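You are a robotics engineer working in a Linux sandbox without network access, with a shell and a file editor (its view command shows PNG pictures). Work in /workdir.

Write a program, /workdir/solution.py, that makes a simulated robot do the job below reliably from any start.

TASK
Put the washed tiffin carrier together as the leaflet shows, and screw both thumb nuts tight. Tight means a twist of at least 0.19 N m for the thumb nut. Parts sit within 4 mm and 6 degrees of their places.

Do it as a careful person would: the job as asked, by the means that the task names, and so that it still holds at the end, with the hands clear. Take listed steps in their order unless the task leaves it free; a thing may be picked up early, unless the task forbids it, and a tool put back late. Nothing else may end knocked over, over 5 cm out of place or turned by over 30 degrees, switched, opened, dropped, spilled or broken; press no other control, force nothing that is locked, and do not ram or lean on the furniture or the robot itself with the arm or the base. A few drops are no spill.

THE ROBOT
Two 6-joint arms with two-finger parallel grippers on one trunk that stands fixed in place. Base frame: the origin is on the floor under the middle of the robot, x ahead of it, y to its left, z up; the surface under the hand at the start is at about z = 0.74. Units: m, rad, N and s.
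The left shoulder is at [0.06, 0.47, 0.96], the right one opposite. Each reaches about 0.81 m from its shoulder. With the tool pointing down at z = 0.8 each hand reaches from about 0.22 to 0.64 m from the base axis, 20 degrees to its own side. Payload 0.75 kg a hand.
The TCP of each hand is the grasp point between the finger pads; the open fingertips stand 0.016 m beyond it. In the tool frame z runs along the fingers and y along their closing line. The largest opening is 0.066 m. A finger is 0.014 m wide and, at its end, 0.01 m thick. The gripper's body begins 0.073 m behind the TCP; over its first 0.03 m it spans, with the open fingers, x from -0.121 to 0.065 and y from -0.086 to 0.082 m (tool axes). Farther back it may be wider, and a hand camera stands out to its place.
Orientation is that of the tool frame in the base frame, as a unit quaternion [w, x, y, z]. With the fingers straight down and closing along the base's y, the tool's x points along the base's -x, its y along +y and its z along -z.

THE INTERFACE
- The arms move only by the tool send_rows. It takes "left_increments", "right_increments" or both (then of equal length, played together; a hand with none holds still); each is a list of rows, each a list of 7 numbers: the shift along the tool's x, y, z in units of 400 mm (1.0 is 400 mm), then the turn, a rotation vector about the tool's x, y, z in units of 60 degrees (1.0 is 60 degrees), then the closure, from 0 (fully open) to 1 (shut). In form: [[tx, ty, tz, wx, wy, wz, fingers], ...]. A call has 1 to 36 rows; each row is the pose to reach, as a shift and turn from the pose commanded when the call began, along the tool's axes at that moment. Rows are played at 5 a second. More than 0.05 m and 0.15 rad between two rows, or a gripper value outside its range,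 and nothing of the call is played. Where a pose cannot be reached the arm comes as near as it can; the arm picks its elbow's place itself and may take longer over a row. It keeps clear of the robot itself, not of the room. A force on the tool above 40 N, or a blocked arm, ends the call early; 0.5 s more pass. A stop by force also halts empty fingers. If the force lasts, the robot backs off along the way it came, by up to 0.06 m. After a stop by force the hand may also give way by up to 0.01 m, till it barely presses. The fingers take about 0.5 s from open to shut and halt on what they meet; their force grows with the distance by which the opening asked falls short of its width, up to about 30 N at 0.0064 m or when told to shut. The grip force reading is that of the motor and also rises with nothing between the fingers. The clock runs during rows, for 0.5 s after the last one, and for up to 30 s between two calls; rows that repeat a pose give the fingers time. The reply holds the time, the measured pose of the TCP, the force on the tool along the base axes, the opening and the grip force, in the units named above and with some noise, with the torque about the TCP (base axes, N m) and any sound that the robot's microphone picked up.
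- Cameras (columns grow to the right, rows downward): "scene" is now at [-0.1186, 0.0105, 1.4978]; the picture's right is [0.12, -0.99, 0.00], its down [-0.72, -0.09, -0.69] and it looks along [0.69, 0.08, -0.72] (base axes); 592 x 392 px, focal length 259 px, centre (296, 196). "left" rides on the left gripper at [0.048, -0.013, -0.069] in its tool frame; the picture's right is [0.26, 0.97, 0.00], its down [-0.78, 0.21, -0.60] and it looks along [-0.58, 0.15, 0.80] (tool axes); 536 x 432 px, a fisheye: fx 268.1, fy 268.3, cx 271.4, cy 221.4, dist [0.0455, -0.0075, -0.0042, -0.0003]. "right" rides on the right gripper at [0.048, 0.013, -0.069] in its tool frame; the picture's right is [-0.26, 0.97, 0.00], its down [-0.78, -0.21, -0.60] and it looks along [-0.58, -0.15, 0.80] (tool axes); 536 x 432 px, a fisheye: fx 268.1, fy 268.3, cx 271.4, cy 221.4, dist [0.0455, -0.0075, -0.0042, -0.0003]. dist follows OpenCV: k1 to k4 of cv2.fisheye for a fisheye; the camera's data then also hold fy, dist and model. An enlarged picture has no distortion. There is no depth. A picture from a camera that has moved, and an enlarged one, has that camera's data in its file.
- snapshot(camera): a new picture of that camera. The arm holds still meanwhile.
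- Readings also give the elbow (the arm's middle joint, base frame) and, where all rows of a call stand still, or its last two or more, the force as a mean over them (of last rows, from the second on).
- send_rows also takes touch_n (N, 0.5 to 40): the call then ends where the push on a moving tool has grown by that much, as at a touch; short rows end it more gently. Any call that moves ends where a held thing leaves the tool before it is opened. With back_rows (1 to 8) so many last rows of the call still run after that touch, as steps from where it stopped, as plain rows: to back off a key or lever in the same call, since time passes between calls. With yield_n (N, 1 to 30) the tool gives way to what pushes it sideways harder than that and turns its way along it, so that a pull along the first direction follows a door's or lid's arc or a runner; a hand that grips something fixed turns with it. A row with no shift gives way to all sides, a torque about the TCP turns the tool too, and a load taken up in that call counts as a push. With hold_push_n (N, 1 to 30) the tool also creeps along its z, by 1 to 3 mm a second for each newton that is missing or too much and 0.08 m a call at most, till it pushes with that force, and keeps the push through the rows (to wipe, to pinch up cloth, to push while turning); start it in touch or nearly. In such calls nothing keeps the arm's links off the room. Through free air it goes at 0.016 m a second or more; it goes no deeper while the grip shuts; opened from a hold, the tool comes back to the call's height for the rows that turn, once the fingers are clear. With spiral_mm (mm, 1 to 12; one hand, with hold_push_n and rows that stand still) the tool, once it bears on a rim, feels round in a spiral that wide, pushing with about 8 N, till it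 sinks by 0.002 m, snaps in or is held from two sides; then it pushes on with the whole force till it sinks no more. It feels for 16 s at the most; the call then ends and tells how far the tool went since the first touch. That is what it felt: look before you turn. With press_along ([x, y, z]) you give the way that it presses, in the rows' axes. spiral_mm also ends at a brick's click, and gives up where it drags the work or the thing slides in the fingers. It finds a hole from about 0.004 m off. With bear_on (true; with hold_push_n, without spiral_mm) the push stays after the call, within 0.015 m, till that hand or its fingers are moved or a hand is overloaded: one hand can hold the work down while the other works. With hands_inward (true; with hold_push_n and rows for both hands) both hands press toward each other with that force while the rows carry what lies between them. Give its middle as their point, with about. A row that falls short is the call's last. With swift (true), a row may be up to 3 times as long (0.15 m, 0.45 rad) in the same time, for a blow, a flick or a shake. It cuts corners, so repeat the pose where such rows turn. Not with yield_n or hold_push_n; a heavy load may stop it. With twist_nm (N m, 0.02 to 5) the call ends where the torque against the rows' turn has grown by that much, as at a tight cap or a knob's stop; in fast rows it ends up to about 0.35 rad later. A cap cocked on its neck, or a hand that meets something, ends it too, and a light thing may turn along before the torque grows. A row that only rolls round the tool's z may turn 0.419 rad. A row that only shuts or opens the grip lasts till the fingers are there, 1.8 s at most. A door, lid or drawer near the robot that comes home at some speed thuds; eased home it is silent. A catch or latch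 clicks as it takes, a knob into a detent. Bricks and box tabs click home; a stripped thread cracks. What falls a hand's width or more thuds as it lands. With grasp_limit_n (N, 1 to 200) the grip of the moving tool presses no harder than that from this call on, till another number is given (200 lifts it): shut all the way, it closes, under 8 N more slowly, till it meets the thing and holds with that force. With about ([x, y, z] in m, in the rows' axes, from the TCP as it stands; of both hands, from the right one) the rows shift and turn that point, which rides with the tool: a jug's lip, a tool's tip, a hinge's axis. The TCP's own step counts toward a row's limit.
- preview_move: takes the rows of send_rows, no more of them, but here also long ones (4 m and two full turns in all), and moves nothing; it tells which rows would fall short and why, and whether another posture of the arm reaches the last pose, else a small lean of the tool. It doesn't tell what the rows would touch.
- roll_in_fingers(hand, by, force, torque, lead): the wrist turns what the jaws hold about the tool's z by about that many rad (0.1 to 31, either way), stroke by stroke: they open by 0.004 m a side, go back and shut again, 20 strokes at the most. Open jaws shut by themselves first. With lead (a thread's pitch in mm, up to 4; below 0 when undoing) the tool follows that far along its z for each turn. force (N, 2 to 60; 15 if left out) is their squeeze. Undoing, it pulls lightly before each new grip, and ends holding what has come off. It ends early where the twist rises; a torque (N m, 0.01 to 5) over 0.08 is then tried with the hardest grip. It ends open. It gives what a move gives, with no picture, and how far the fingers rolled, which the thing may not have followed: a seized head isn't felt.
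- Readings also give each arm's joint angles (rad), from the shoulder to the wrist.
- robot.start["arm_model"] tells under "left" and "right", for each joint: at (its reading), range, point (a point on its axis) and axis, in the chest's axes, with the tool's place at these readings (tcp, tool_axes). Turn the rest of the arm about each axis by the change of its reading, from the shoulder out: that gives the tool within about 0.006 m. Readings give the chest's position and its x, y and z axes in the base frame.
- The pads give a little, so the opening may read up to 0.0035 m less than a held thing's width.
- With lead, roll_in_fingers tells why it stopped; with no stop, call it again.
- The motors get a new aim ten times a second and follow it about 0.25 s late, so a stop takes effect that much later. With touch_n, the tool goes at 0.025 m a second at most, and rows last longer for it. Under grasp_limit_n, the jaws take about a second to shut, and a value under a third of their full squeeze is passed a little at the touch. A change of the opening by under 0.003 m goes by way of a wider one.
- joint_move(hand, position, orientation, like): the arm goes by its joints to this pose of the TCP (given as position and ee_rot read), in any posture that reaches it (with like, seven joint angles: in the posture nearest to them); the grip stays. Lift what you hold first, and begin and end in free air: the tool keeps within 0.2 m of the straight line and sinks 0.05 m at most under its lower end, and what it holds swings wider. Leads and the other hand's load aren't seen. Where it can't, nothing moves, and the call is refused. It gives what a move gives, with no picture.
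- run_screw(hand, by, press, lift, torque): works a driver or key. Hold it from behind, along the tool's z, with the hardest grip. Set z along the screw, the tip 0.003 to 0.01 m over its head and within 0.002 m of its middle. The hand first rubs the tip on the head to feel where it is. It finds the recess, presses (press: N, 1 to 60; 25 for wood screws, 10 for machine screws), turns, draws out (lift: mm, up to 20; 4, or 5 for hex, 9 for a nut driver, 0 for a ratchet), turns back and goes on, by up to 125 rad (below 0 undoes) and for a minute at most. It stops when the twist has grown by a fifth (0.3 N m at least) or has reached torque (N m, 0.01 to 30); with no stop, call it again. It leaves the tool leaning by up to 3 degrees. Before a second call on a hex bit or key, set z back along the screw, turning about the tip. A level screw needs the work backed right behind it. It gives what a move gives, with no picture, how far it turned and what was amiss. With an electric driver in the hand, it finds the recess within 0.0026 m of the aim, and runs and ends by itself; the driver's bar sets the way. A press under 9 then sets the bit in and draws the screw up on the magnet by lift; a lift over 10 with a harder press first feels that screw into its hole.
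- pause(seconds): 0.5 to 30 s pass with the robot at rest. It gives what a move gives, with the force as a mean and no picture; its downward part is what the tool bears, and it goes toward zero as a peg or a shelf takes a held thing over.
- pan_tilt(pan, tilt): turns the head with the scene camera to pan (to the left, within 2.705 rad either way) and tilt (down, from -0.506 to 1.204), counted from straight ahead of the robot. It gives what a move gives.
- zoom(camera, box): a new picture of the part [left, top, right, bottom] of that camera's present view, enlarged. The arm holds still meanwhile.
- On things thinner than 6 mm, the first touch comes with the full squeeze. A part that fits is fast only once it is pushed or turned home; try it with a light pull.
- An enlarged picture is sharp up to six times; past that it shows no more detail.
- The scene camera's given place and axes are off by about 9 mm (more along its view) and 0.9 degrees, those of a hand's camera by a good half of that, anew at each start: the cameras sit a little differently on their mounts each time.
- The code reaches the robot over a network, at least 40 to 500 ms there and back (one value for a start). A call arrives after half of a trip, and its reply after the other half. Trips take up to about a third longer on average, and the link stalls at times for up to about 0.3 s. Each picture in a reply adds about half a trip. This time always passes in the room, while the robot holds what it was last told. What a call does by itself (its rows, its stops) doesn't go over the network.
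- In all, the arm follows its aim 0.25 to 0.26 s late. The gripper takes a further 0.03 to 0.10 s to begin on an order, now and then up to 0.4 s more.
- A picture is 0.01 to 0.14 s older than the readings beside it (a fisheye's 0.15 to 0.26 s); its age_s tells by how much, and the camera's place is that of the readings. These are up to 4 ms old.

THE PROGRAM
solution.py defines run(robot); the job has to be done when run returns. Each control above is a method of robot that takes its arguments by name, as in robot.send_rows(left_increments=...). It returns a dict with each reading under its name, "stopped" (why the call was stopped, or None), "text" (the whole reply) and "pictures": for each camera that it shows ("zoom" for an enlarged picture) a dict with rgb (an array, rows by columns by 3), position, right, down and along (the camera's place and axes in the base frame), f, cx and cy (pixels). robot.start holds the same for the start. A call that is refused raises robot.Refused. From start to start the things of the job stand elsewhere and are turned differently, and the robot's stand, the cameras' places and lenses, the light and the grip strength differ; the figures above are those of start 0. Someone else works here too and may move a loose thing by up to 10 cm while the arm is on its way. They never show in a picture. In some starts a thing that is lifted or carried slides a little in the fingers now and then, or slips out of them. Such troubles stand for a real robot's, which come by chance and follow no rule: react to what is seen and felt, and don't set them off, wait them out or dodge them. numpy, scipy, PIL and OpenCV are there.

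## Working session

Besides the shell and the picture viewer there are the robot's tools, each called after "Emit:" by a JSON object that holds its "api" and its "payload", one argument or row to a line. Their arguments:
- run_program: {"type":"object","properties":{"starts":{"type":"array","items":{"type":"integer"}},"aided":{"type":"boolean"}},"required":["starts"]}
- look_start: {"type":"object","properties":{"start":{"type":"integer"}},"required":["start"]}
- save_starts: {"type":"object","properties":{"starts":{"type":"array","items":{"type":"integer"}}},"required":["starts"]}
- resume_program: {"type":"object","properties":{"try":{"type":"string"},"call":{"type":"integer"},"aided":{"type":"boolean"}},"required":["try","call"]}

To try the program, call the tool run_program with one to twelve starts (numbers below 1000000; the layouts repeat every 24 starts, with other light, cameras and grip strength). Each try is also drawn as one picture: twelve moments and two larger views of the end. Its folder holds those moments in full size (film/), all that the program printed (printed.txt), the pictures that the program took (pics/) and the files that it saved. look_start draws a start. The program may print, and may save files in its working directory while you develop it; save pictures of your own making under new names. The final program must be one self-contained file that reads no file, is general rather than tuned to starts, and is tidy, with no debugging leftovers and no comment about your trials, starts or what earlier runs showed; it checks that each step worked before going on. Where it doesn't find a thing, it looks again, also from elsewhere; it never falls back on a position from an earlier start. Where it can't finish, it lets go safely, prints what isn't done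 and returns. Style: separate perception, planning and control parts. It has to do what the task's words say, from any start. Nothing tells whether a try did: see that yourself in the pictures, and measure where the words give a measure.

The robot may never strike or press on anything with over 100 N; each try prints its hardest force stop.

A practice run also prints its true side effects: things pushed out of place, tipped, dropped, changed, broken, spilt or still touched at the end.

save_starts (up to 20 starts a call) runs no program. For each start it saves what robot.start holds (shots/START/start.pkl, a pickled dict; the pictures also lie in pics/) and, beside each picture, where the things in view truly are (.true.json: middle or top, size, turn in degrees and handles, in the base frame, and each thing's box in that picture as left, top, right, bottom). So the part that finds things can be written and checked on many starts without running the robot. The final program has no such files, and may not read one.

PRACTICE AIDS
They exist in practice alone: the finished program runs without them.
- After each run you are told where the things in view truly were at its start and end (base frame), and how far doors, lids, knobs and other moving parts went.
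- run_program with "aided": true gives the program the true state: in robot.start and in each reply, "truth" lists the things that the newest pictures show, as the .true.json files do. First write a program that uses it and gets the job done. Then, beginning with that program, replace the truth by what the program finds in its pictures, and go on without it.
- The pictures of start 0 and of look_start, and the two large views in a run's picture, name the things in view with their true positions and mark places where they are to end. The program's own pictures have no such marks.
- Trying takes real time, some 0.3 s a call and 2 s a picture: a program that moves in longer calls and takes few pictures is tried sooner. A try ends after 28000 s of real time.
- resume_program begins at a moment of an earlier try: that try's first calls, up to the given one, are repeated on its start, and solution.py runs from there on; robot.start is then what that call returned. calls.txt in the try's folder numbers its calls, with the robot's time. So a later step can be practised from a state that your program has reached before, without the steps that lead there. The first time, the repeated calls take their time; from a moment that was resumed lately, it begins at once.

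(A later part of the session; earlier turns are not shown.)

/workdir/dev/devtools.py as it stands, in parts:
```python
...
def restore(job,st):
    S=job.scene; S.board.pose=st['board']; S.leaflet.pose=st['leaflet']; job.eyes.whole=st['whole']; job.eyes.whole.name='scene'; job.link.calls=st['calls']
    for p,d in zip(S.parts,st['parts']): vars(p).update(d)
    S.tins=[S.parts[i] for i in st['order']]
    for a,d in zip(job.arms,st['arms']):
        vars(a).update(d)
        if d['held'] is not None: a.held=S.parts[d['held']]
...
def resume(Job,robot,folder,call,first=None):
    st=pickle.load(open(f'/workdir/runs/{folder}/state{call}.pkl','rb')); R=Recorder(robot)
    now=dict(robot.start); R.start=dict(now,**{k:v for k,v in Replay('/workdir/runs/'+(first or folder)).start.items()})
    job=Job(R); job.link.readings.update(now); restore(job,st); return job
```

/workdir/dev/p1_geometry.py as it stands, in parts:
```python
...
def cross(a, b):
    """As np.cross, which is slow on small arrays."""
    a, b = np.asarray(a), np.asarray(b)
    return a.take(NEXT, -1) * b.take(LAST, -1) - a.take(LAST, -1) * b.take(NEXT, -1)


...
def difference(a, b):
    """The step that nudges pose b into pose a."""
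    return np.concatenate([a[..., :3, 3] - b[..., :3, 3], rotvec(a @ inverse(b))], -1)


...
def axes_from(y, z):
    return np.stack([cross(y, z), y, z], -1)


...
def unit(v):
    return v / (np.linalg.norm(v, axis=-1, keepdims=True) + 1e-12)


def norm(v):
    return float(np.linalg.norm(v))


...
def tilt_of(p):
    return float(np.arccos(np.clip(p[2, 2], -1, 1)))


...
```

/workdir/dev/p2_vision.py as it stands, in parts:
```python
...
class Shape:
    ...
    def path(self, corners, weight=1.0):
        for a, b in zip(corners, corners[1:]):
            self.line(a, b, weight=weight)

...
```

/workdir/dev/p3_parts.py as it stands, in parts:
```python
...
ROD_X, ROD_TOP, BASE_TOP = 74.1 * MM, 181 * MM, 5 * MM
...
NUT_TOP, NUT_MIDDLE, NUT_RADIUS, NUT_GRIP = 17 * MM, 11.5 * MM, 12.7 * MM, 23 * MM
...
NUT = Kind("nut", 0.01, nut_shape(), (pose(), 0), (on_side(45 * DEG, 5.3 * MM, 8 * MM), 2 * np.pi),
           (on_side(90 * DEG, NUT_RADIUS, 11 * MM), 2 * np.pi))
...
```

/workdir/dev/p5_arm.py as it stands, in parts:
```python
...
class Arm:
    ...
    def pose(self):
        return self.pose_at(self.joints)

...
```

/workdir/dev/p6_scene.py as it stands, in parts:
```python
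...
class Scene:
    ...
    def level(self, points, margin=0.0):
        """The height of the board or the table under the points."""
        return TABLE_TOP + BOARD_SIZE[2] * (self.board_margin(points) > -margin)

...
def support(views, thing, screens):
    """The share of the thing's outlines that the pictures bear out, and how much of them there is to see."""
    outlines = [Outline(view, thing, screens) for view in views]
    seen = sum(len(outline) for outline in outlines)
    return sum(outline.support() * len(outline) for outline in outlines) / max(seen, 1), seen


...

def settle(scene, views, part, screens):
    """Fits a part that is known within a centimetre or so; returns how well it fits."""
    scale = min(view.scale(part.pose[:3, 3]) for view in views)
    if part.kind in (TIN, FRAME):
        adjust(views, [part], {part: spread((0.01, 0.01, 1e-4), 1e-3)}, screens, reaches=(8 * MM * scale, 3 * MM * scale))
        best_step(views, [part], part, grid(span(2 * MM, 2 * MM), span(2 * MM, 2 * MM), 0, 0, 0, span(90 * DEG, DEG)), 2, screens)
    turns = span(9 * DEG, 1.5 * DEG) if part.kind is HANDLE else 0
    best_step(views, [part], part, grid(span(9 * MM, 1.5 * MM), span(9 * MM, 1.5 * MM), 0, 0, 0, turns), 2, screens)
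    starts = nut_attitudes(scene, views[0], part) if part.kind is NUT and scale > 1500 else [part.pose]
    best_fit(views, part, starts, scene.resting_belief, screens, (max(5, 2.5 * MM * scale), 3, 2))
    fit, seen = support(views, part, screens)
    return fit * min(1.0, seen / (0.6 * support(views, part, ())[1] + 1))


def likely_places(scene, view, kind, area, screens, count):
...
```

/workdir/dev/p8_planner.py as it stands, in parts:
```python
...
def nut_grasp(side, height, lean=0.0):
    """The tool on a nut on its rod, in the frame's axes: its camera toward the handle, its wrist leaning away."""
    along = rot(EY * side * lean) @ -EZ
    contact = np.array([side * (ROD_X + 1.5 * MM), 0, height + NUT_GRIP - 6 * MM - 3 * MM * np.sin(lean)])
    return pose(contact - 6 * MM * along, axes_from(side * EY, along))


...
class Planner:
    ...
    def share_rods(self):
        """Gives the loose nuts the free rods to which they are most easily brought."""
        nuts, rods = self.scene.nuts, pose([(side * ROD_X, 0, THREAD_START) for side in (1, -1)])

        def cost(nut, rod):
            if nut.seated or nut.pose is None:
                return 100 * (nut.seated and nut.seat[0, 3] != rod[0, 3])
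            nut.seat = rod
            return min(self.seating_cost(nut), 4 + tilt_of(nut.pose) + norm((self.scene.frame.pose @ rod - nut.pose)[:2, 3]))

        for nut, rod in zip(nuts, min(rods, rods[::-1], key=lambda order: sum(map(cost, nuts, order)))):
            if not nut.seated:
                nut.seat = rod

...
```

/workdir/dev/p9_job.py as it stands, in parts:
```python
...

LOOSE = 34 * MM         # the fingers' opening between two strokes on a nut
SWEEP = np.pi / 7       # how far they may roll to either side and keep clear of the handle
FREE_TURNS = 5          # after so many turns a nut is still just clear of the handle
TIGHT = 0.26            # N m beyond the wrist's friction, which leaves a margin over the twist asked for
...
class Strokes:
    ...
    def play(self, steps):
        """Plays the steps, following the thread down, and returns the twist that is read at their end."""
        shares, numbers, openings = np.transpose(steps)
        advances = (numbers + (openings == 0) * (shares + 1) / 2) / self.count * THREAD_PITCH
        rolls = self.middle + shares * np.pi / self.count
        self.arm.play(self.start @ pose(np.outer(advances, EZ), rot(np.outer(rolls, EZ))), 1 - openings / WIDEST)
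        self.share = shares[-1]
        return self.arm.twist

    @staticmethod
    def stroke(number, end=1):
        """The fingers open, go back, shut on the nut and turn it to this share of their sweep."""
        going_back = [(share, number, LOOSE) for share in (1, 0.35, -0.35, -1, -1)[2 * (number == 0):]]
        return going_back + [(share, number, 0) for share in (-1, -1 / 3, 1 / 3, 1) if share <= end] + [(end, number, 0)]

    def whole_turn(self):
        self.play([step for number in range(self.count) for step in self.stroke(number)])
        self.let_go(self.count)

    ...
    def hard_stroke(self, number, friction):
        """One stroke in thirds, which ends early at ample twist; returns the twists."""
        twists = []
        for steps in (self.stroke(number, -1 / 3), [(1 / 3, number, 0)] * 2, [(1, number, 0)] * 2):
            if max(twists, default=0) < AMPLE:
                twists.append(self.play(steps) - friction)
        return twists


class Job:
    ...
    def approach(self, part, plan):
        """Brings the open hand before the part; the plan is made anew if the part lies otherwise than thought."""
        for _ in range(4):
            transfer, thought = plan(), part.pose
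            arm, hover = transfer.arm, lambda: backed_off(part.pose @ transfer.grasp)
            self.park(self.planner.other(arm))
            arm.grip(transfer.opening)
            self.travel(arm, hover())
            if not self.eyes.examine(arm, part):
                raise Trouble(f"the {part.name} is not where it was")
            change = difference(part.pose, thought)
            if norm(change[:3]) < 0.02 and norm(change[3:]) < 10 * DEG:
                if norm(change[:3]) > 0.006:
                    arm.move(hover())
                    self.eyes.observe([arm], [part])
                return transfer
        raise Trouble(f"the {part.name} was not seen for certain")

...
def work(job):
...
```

View /workdir/runs/024_start0/film.png

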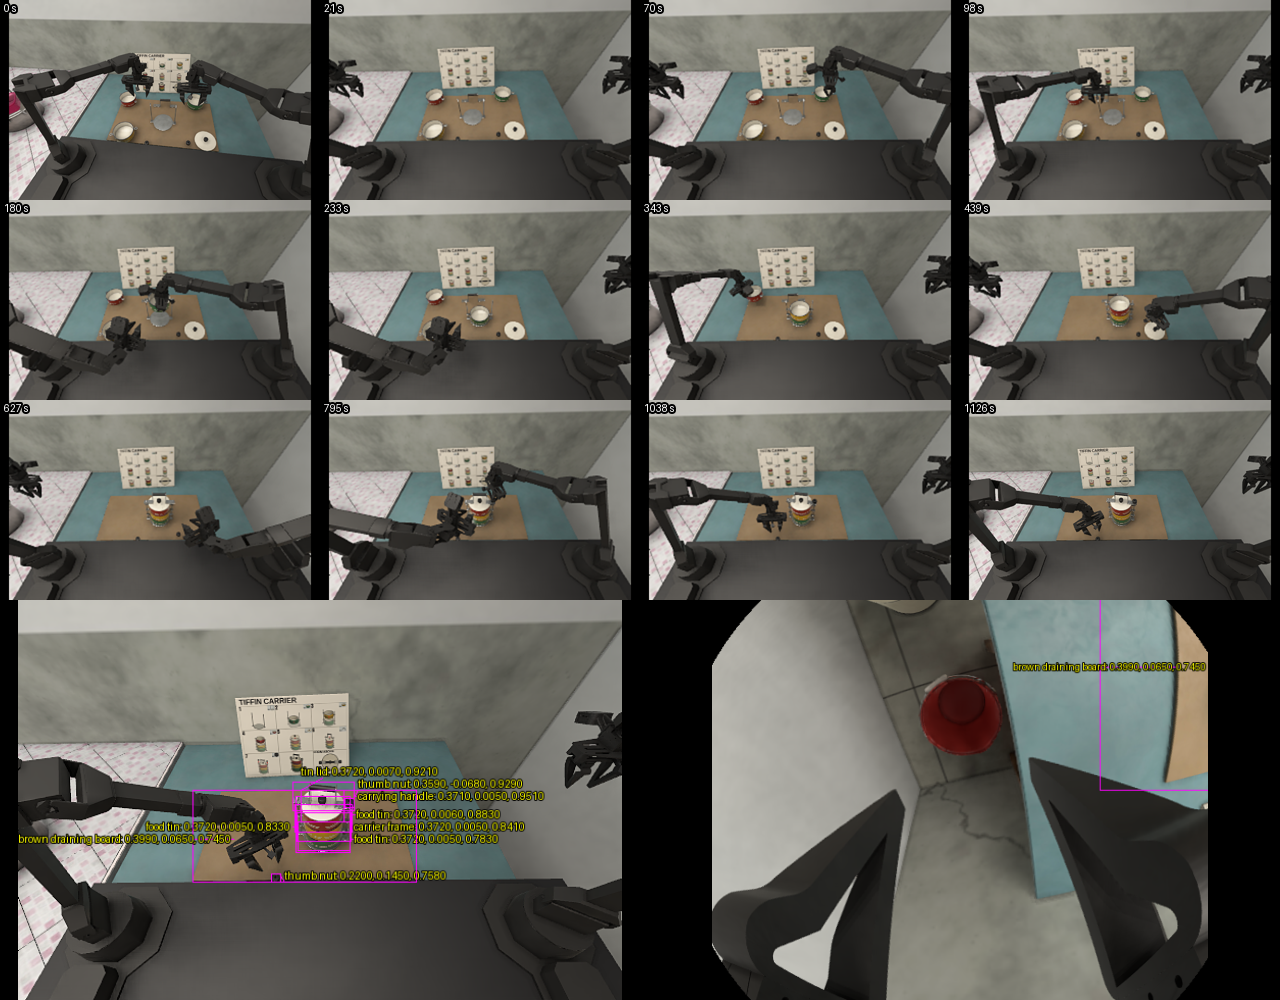

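```bash
cd /workdir/runs; grep -v -e 'picture' -e ' obs ' 022_start0/log.txt | cut -c1-200 | tail -50; cat 022_start0/solution.py | head -70 | cut -c1-220; grep -v -e 'picture'  024_start0/log.txt | cut -c1-170 | head -75
```

```text
 843.4 #271 turn 4 [0.79 0.81] [ 7.420e+01 -1.000e-01  1.701e+02] tool off   -0.0   -1.0   -0.2 |  0.21   0.02  -0.75 [-0.5, 2.4, -2.1]
 843.4 #271    truth thumb nut [0.37, 0.111, 0.93] 1.0 0 [0.921, 0.938]
 843.4 #271    truth carrier frame [0.366, 0.037, 0.841] -93.0 0 [0.75, 0.931]
 872.2 #276 turn 5 [0.8 0.8] [ 74.2  -0.2 169. ] tool off    0.6   -2.0    0.2 |  0.02  -0.29  -0.44 [-1.1, 1.1, -0.4]
 872.2 #276    truth thumb nut [0.37, 0.111, 0.929] 12.0 0 [0.92, 0.937]
 872.2 #276    truth carrier frame [0.366, 0.038, 0.841] -93.0 0 [0.75, 0.931]
 872.2 #276 checkpoint 276
 902.0 #282 at grasp   -0.3    1.4    0.1 |  0.19  -0.15   0.16
 903.4 #283 gripped 0.0249 30.1   -0.5    1.1    0.1 |  0.21  -0.04   0.16
 906.0 #284 lifted 0.0249    0.1   -0.4   -0.9 | -0.28  -0.11   0.06
 906.0 #286 in hand   -0.9    0.0   -1.1 | -0.15   1.04   0.08
 906.0 #286    truth thumb nut [0.248, -0.093, 0.798] 85.0 0 [0.789, 0.807]
 906.0 #286    truth thumb nut [0.37, 0.111, 0.929] 12.0 0 [0.92, 0.937]
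 923.7 #291 look 20.0   -1.5    0.9    3.0 |  0.17  -0.42  -0.06 miss 1.8 fit 0.73
 934.5 #295 look 11.0    1.3   -1.0   -2.1 |  0.16  -0.93  -0.08 miss 1.6 fit 0.72
 945.9 #299 look 11.0    0.2    0.2   -0.8 | -0.10  -0.34  -0.53 miss 0.3 fit 0.74
 957.1 #303 look -2.0    0.4    1.0    5.7 |  0.52   0.62   0.28 miss 1.1 fit 0.74
 967.4 #304    truth thumb nut [0.363, -0.036, 0.933] 23.0 0 [0.925, 0.942]
 967.4 #304    truth thumb nut [0.37, 0.111, 0.929] 12.0 0 [0.92, 0.937]
 967.4 #304    truth carrier frame [0.366, 0.038, 0.841] -93.0 0 [0.75, 0.931]
 967.4 #307 turn 0 [0.75 0.81] [-74.    0.  174.2] tool off    1.6    0.6    0.8 | -0.87   1.00   0.17 [-1.5, -1.2, 0.0]
 967.4 #307    truth thumb nut [0.363, -0.036, 0.933] 23.0 0 [0.925, 0.942]
 967.4 #307    truth thumb nut [0.37, 0.111, 0.929] 12.0 0 [0.92, 0.937]
 967.4 #307    truth carrier frame [0.366, 0.038, 0.841] -93.0 0 [0.75, 0.931]
 976.8 #308 moved    0.7   -0.0   -1.2 | -0.03   0.03  -0.28
 998.3 #313 turn 1 [0.8 0.8] [-7.400e+01 -1.000e-01  1.731e+02] tool off   -0.1    1.5    0.2 | -0.14  -0.06   0.29 [0.7, 0.8, -0.3]
 998.3 #313    truth thumb nut [0.363, -0.038, 0.932] 34.0 0 [0.924, 0.941]
 998.3 #313    truth thumb nut [0.372, 0.11, 0.929] 11.0 0 [0.92, 0.937]
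 998.3 #313    truth carrier frame [0.367, 0.036, 0.841] -93.0 0 [0.75, 0.931]
1007.4 #314 moved    0.9    0.5   -1.1 |  0.03   0.10   0.13
1029.1 #319 turn 2 [0.79 0.81] [-74.1  -0.2 172.2] tool off    1.2    2.7   -0.0 |  0.09  -0.32   0.93 [3.8, 5.4, 1.3]
1029.1 #319    truth thumb nut [0.362, -0.04, 0.931] 46.0 0 [0.923, 0.94]
1029.1 #319    truth thumb nut [0.374, 0.108, 0.929] 10.0 0 [0.92, 0.937]
1029.1 #319    truth carrier frame [0.368, 0.034, 0.841] -95.0 0 [0.75, 0.931]
1037.8 #320 moved   -0.4   -0.4   -0.3 | -0.14   0.08  -0.04
1059.4 #325 turn 3 [0.78 0.79] [-74.1  -0.  171. ] tool off    0.3    1.8    0.3 |  0.07  -0.21   0.44 [3.1, 3.7, 1.1]
1059.4 #325    truth thumb nut [0.361, -0.041, 0.93] 58.0 0 [0.922, 0.939]
1059.4 #325    truth thumb nut [0.375, 0.107, 0.929] 9.0 0 [0.92, 0.937]
1059.4 #325    truth carrier frame [0.368, 0.033, 0.841] -96.0 0 [0.75, 0.931]
1068.7 #326 moved    0.6    0.3   -0.2 |  0.24  -0.05  -0.04
1090.0 #331 turn 4 [0.78 0.78] [-7.410e+01 -1.000e-01  1.701e+02] tool off    0.1    2.3    0.7 |  0.21  -0.16   0.86 [2.0, 2.4, -0.5]
1090.0 #331    truth thumb nut [0.361, -0.042, 0.929] 70.0 0 [0.921, 0.938]
1090.0 #331    truth thumb nut [0.378, 0.105, 0.929] 8.0 0 [0.92, 0.937]
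1090.0 #331    truth carrier frame [0.369, 0.031, 0.841] -97.0 0 [0.75, 0.931]
1098.8 #332 moved    0.8    0.3   -0.0 | -0.02   0.08   0.05
1120.3 #337 turn 5 [0.71 0.78] [-7.400e+01 -1.000e-01  1.695e+02] tool off   -0.7    0.8   -0.1 | -0.17   0.21   0.57 [-1.6, -2.5, -0.9]
1120.3 #337    truth thumb nut [0.361, -0.044, 0.928] 81.0 0 [0.92, 0.937]
1120.3 #337    truth thumb nut [0.379, 0.103, 0.929] 7.0 0 [0.92, 0.937]
1120.3 #337    truth carrier frame [0.37, 0.029, 0.841] -97.0 0 [0.75, 0.931]
1120.3 #337 checkpoint 337
import sys,os; os.environ['OMP_NUM_THREADS']=os.environ['OPENBLAS_NUM_THREADS']='1'; sys.path.insert(0,'/workdir/dev')
from p9_job import *
def run(robot):
    job=DEV.resume(Job,robot,'016_start0',219); S=job.scene; E=job.eyes; L=job.link; fr=S.frame; left,right=job.arms
    E.search(E.overview(),S.nuts,S.work_area(),lambda part:[E.close_up(part)])
    S.nuts.sort(key=lambda n:-n.pose[1,3])
    sl=np.sign(fr.pose[1,0])
    for nut,side in zip(S.nuts,(sl,-sl)): nut.seat=pose((side*ROD_X,0,THREAD_START))
    for B in S.nuts:
        t=job.planner.transfer(B,seat_poses(S,B),True); arm=t.arm
        job.take(B,t); job.put_on(B,t); watcher=job.planner.other(arm)
        for turn in range(6):
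            fit=E.observe([arm,watcher],[B,S.handle],head=True)
            DEV.log('turn',turn,np.round(fit,2),((inverse(fr.pose)@B.pose)[:3,3]*1000).round(1),'tool off',DEV.fmt(difference(arm.pose,nut_tool(S,B))),L.readings[arm.name+'_force']); DEV.truth('nut',0.85); DEV.truth('fra
            if turn==5: break
            off=difference(arm.pose,nut_tool(S,B))
            if norm(off[:3])>0.001 or norm(off[3:])>2*DEG: arm.move(nut_tool(S,B),speed=0.02); DEV.log('moved',DEV.fmt(difference(arm.pose,nut_tool(S,B))))
            job.strokes(arm,7); B.seat[2,3]-=THREAD_PITCH
        DEV.checkpoint(job)
        if B is S.nuts[0]: arm.move(backed_off(arm.pose))
   1.0 #2 mount left    3.8   -4.9   -0.4 |  0.28  -0.12   0.21 0.856365158028408
   7.6 #5 mount right    2.0    0.7    7.0 |  0.03   0.23  -0.00 0.8571684978370447
  46.6 #22 obs left surprise   -1.1   -5.1   10.6 | -0.83   0.36  -2.55 fit 0.78 of 1104 []
  52.5 #24 obs left surprise   -1.1   -1.2   -7.6 | -0.41  -0.31   0.24 fit 0.80 of 1157 []
  64.4 #27 obs right surprise   -2.0  -10.2    1.5 | -1.29   0.50  -2.44 fit 0.81 of 710 []
  69.7 #29 obs right surprise   -2.5    0.4    1.3 | -0.31  -0.08  -0.17 fit 0.80 of 1483 []
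  78.0 #31 ===== frame
  78.0 #31 checkpoint 31
  92.3 #34 obs left surprise   -2.1   -2.1   -1.5 | -0.65  -0.89   0.13 fit 0.77 of 1296 [0.83]
  97.8 #35 at grasp   -0.9    0.0    0.4 | -0.07   0.04  -0.05
  99.1 #36 gripped 0.0055 30.1   -1.4    0.1    0.7 |  0.04   0.16   0.06
 101.6 #39 obs left surprise   -1.7    0.6   -0.3 | -0.30  -0.27  -0.03 fit 0.77 of 1009 [0.84]
 101.6 #39 in hand 0.0055   -2.4    1.0    0.3 | -0.44  -0.28  -0.25
 101.6 #39    truth carrier frame [0.38, 0.067, 0.879] -90.0 1 [0.787, 0.97]
 108.7 #42 obs left surprise    0.3   -0.5    0.3 | -0.23  -0.13   0.03 fit 0.78 of 984 [0.83]
 121.6 #47 obs left surprise    0.2   -0.1    0.1 | -0.00  -0.16   0.10 fit 0.76 of 1378 [0.82]
 121.6 #47 put down 0.82   -0.2    2.2    1.2 | -0.06   0.03  -1.38
 121.6 #47    truth carrier frame [0.367, 0.017, 0.841] -91.0 0 [0.75, 0.931]
 121.6 #47 ===== tin
 121.6 #47 checkpoint 47
 144.2 #51 obs right surprise   -0.6   -0.8   -1.2 | -0.07  -0.07  -0.16 fit 0.77 of 1356 [0.77]
 149.8 #52 at grasp    0.5    0.2    0.4 |  0.13   0.02   0.17
 151.1 #53 gripped 0.0046 29.7    0.5    0.1    0.5 |  0.13   0.02   0.17
 153.7 #56 obs right surprise    0.3    1.0   -0.3 | -0.17   0.04  -0.36 fit 0.80 of 268 [0.74]
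 153.7 #56 in hand 0.0046   -1.1    1.5    0.8 | -1.41  -0.02  -2.97
 153.7 #56    truth food tin [0.559, -0.15, 0.816] 89.0 0 [0.788, 0.844]
 170.7 #61 obs right surprise   -2.5   -0.4   -0.7 | -0.20   0.29  -0.02 fit 0.76 of 440 [0.73 0.84]
 170.7 #61 obs left surprise    1.8   -0.0   -4.4 |  1.08   0.00   0.21 fit 0.84 of 774 [0.73 0.84]
 170.7 #61 look    1.4    3.2  186.9 |  0.60  -0.08  -2.09 miss 5.6 mouth 136 [0.73 0.84]
 179.5 #65 obs right surprise   -0.1   -0.6    0.2 | -0.06   0.03   0.07 fit 0.82 of 359 [0.73 0.85]
 179.5 #65 obs left surprise    0.2   -0.3   -0.1 |  0.03  -0.02  -0.06 fit 0.84 of 781 [0.73 0.85]
 179.5 #65 look   -1.1    0.2  139.7 |  0.57   0.09  -0.67 miss 1.5 mouth 136 [0.73 0.85]
 190.5 #69 obs right surprise   -0.5    0.0   -0.2 | -0.02   0.06   0.15 fit 0.84 of 327 [0.73 0.85]
 190.5 #69 obs left surprise    0.2   -0.1   -0.3 |  0.07  -0.04   0.02 fit 0.84 of 781 [0.73 0.85]
 190.5 #69 look    0.0    1.1  139.2 |  0.05   0.06  -0.03 miss 1.1 mouth 136 [0.73 0.85]
 201.6 #73 obs right surprise   -0.7   -0.3    0.3 | -0.05  -0.20   0.08 fit 0.84 of 312 [0.73 0.85]
 201.6 #73 obs left surprise    0.3   -0.0    0.3 |  0.07  -0.00   0.01 fit 0.84 of 753 [0.73 0.85]
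 201.6 #73 look   -0.3    0.0  125.7 |  0.20   0.10  -0.12 miss 0.3 mouth 136 [0.73 0.85]
 218.5 #79 obs right surprise   -0.2   -0.1   -0.1 | -0.14   0.12  -0.28 fit 0.78 of 1407 [0.77 0.83]
 218.5 #79 obs left surprise    0.1    0.1   -0.1 |  0.01  -0.04   0.04 fit 0.83 of 733 [0.77 0.83]
 218.5 #79 look    0.4    0.2    0.2 |  0.26  -0.10  -0.02 miss 0.3 mouth 136 [0.77 0.83]
 218.5 #79    truth food tin [0.367, 0.018, 0.783] 89.0 0 [0.756, 0.811]
 218.5 #79    truth carrier frame [0.367, 0.017, 0.841] -91.0 0 [0.75, 0.931]
 218.5 #79 ===== tin
 218.5 #79 checkpoint 79
 240.2 #83 obs left surprise   -2.3   -0.2   -2.3 |  0.06   0.10  -0.17 fit 0.71 of 1034 [0.65]
 245.5 #84 at grasp   -0.0   -1.8    0.7 | -0.10  -0.11  -0.44
 246.8 #85 gripped 0.0029 29.9   -0.8   -1.4    0.5 |  0.05   0.07  -0.28
 249.4 #88 obs left surprise   -1.9   -1.3    0.4 |  0.12  -0.15   0.26 fit 0.82 of 236 [0.78]
 249.4 #88 in hand 0.0029   -5.3   -0.7    0.8 |  0.07   0.10   3.62
 249.4 #88    truth food tin [0.264, 0.294, 0.817] -72.0 0 [0.789, 0.844]
 271.5 #94 obs left surprise    0.7    0.8    0.4 | -0.26  -0.10  -0.05 fit 0.75 of 672 [0.8  0.83]
 271.5 #94 obs right surprise   -1.5   -0.5   -1.8 | -0.25  -0.04   0.17 fit 0.81 of 1072 [0.8  0.83]
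 271.5 #94 look    0.3    0.5  139.1 | -0.20   0.15  -0.07 miss 0.9 mouth 86 [0.8  0.83]
 283.6 #98 obs left surprise    0.0    0.1   -0.5 | -0.07   0.03   0.07 fit 0.75 of 735 [0.79 0.83]
 283.6 #98 obs right surprise    0.2   -0.6   -0.4 | -0.08   0.11  -0.07 fit 0.80 of 1044 [0.79 0.83]
 283.6 #98 look   -0.7    1.3   89.2 |  0.29   0.25  -0.11 miss 1.3 mouth 86 [0.79 0.83]
 295.4 #102 obs left surprise   -0.2   -0.1   -0.0 | -0.05   0.02   0.08 fit 0.75 of 758 [0.78 0.82]
 295.4 #102 obs right surprise   -0.0   -0.1   -0.3 | -0.08   0.09   0.00 fit 0.80 of 985 [0.78 0.82]
 295.4 #102 look    1.1    0.0   74.9 | -0.02  -0.26   0.41 miss 1.1 mouth 86 [0.78 0.82]
 312.5 #108 obs left surprise   -0.0    0.0    0.2 |  0.00  -0.11   0.10 fit 0.74 of 1614 [0.78 0.82]
 312.5 #108 obs right surprise    0.0   -0.3   -0.1 | -0.05   0.06   0.04 fit 0.79 of 1113 [0.78 0.82]
 312.5 #108 look   -0.8    0.2    0.1 | -0.03  -0.08   0.40 miss 1.1 mouth 86 [0.78 0.82]
 312.5 #108    truth food tin [0.367, 0.018, 0.783] 89.0 0 [0.756, 0.811]
 312.5 #108    truth food tin [0.367, 0.017, 0.833] 89.0 0 [0.806, 0.861]
 312.5 #108    truth carrier frame [0.367, 0.017, 0.841] -91.0 0 [0.75, 0.931]
 312.5 #108 ===== tin
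 312.5 #108 checkpoint 108
 332.9 #112 obs left surprise   -0.4    0.3   -1.5 |  0.04  -0.03  -0.26 fit 0.79 of 1160 [0.77]
 338.7 #113 at grasp   -0.2    0.3    0.0 | -0.06   0.03   0.15
 340.0 #114 gripped 0.003 30.2    0.1    0.5    0.3 | -0.02  -0.07   0.25
 342.6 #117 obs left surprise   -1.2    0.9   -0.2 | -0.12   0.11  -0.03 fit 0.83 of 187 [0.81]
 342.6 #117 in hand 0.003   -3.5   -1.4    0.4 | -0.08   0.04   3.36
 342.6 #117    truth food tin [0.536, 0.341, 0.817] 60.0 0 [0.789, 0.844]
 360.8 #122 obs left surprise    0.3    0.1   -0.3 | -0.06  -0.04   0.04 fit 0.72 of 965 [0.8  0.83]
```

```bash
cd /workdir/dev; python3 - <<'E'
s=open('p6_scene.py').read()
s=s.replace('''def settle(scene,''','''def plain_attitude(place):
    """A nut's pose, set quite upright if it nearly is, and otherwise spun so that its x axis is level."""
    axis = place[:3, 2]
    rotation = np.eye(3) if tilt_of(place) < 11 * DEG else axes_from(cross(axis, unit(cross(EZ, axis))), axis)
    return pose(place[:3, 3] + NUT_MIDDLE * (axis - rotation[:, 2]), rotation)


def settle(scene,''')
s=s.replace('''    fit, seen = support(views, part, screens)
    return fit * min(''','''    fit, seen = support(views, part, screens)
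    if part.kind is NUT:
        part.pose = plain_attitude(part.pose)
    return fit * min(''')
open('p6_scene.py','w').write(s)
s=open('p9_job.py').read()
s=s.replace('''            change = difference(part.pose, thought)
            if norm(change[:3]) < 0.02 and norm(change[3:]) < 10 * DEG:
                if norm(change[:3]) > 0.006:
''','''            if part.kind.round and part.pose[:3, 2] @ thought[:3, 2] > np.cos(12 * DEG):
                part.pose = pose(part.pose[:3, 3], rot(cross(thought[:3, 2], part.pose[:3, 2])) @ thought[:3, :3])
            change = difference(part.pose, thought)
            if norm(change[:3]) < 0.02 and norm(change[3:]) < 12 * DEG:
                if norm(change[:3]) > 0.006:
''')
s=s.replace('''LOOSE = 34 * MM         # the fingers' opening between two strokes on a nut
''','''LOOSE = 34 * MM         # the fingers' opening between two strokes on a nut
SNUG = 22.5 * MM        # the opening asked for while the nut still runs freely
''')
s=s.replace("(openings == 0) * (shares + 1)","(openings < LOOSE) * (shares + 1)")
s=s.replace('''    def stroke(number, end=1):''','''    def stroke(number, opening, end=1):''').replace("[(share, number, 0) for share in (-1, -1 / 3, 1 / 3, 1) if share <= end] + [(end, number, 0)]","[(share, number, opening) for share in (-1, -1 / 3, 1 / 3, 1, end) if share <= end]")
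s=s.replace("for step in self.stroke(number)]","for step in self.stroke(number, SNUG)]").replace("self.stroke(number, -1 / 3)","self.stroke(number, 0, -1 / 3)")
open('p9_job.py','w').write(s)
s=open('p8_planner.py').read()
s=s.replace("side * (ROD_X + 1.5 * MM), 0,","side * ROD_X, 0,")
open('p8_planner.py','w').write(s)
E
cat > ../solution.py <<'E'
import sys,os; os.environ['OMP_NUM_THREADS']=os.environ['OPENBLAS_NUM_THREADS']='1'; sys.path.insert(0,'/workdir/dev')
from p9_job import *
def run(robot): work(DEV.resume(Job,robot,'024_start0',295))
E
python3 - <<'E'
s=open('/workdir/dev/devtools.py').read()
s=s.replace("S.tins=[S.parts[i] for i in st['order']]\n","S.tins=[S.parts[i] for i in st['order']]; S.nuts=[S.parts[i] for i in st['nuts']]\n")
open('/workdir/dev/devtools.py','w').write(s)
E
sed -n 290,297p ../runs/024_start0/calls.txt | cut -c1-120
```

```text
290 932.7 s send_rows
291 934.0 s send_rows
292 937.0 s send_rows
293 937.2 s snapshot
294 937.6 s snapshot
295 938.0 s zoom
296 952.7 s send_rows
297 954.0 s send_rows
```

Emit:
{"api": "resume_program", "payload": {
  "try": "024_start0",
  "call": 295,
  "aided": true
}}

```text
start 0: the program crashed; ended at 959 s after 18 calls; force stops 0; side effects: none; picture: runs/025_start0/film.png
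truly, at the start (base frame, m): carrier frame middle [0.379, 0.065, 0.841], turned -90.0 degrees; food tin middle [0.56, -0.151, 0.777], turned 89.0 degrees; food tin middle [0.264, 0.29, 0.777], turned -68.0 degrees; food tin middle [0.539, 0.342, 0.777], turned 63.0 degrees; tin lid middle [0.274, -0.193, 0.766], turned 95.0 degrees; carrying handle middle [0.524, 0.065, 0.786], turned -87.0 degrees; thumb nut middle [0.248, -0.093, 0.758], turned 86.0 degrees; thumb nut middle [0.22, 0.145, 0.758], turned -110.0 degrees; brown draining board middle [0.399, 0.065, 0.745], turned -90.0 degrees; tiffin carrier leaflet middle [0.767, 0.111, 0.873], turned -87.0 degrees
truly, at the end (base frame, m): carrier frame middle [0.372, 0.003, 0.841], turned -100.0 degrees; food tin middle [0.373, 0.002, 0.783], turned 79.0 degrees; food tin middle [0.372, 0.003, 0.833], turned 79.0 degrees; food tin middle [0.371, 0.003, 0.883], turned 80.0 degrees; tin lid middle [0.371, 0.004, 0.921], turned -154.0 degrees; carrying handle middle [0.496, 0.014, 0.762], turned -91.0 degrees; thumb nut middle [0.359, -0.07, 0.929], turned 153.0 degrees; thumb nut middle [0.22, 0.145, 0.758], turned -110.0 degrees
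Trouble: the frame with its tins was not found
Trouble: the frame with its tins was not found
Trouble: the frame with its tins was not found
Trouble: the frame with its tins was not found
Traceback (most recent call last):
  File "/workdir/dev/p9_job.py", line 413, in work
    job.survey()
    ~~~~~~~~~~^^
  File "/workdir/dev/p9_job.py", line 136, in survey
    self.check_scene()
    ~~~~~~~~~~~~~~~~^^
  File "/workdir/dev/p9_job.py", line 127, in check_scene
    self.eyes.find_stack(overview)
    ~~~~~~~~~~~~~~~~~~~~^^^^^^^^^^
  File "/workdir/dev/p7_eyes.py", line 128, in find_stack
    raise Trouble("the frame with its tins was not found")
p5_arm.Trouble: the frame with its tins was not found

During handling of the above exception, another exception occurred:

Traceback (most recent call last):
  File "solution.py", line 3, in run
    def run(robot): work(DEV.resume(Job,robot,'024_start0',295))
                    ~~~~^^^^^^^^^^^^^^^^^^^^^^^^^^^^^^^^^^^^^^^^
  File "/workdir/dev/p9_job.py", line 417, in work
    DEV.log('TROUBLE', trouble); DEV.troubled()  #DEV
                                 ~~~~~~~~~~~~^^
  File "/workdir/dev/devtools.py", line 18, in troubled
    if TROUBLES[0]>=TROUBLES[1]: raise End('too many troubles')
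                                 ^^^^^^^^^^^^^^^^^^^^^^^^^^^^^^
devtools.End: too many troubles
```

```bash
cd /workdir; ls runs | tail -5; ls runs/025_start0 runs/025_start0/film; wc -l dev/p*.py
```

```text
021_start0
022_start0
023_start0
024_start0
025_start0
runs/025_start0:
calls.txt
film
film.png
log.txt
ov
pics
printed.txt
solution.py
tape.pkl

runs/025_start0/film:
00_0s.png
01_34s.png
02_69s.png
03_96s.png
04_148s.png
05_199s.png
06_280s.png
07_358s.png
08_461s.png
09_586s.png
10_788s.png
11_959s.png
   108 dev/p1_geometry.py
   442 dev/p2_vision.py
   187 dev/p3_parts.py
    83 dev/p4_linkage.py
   205 dev/p5_arm.py
   260 dev/p6_scene.py
   186 dev/p7_eyes.py
   373 dev/p8_planner.py
   419 dev/p9_job.py
  2263 total
```

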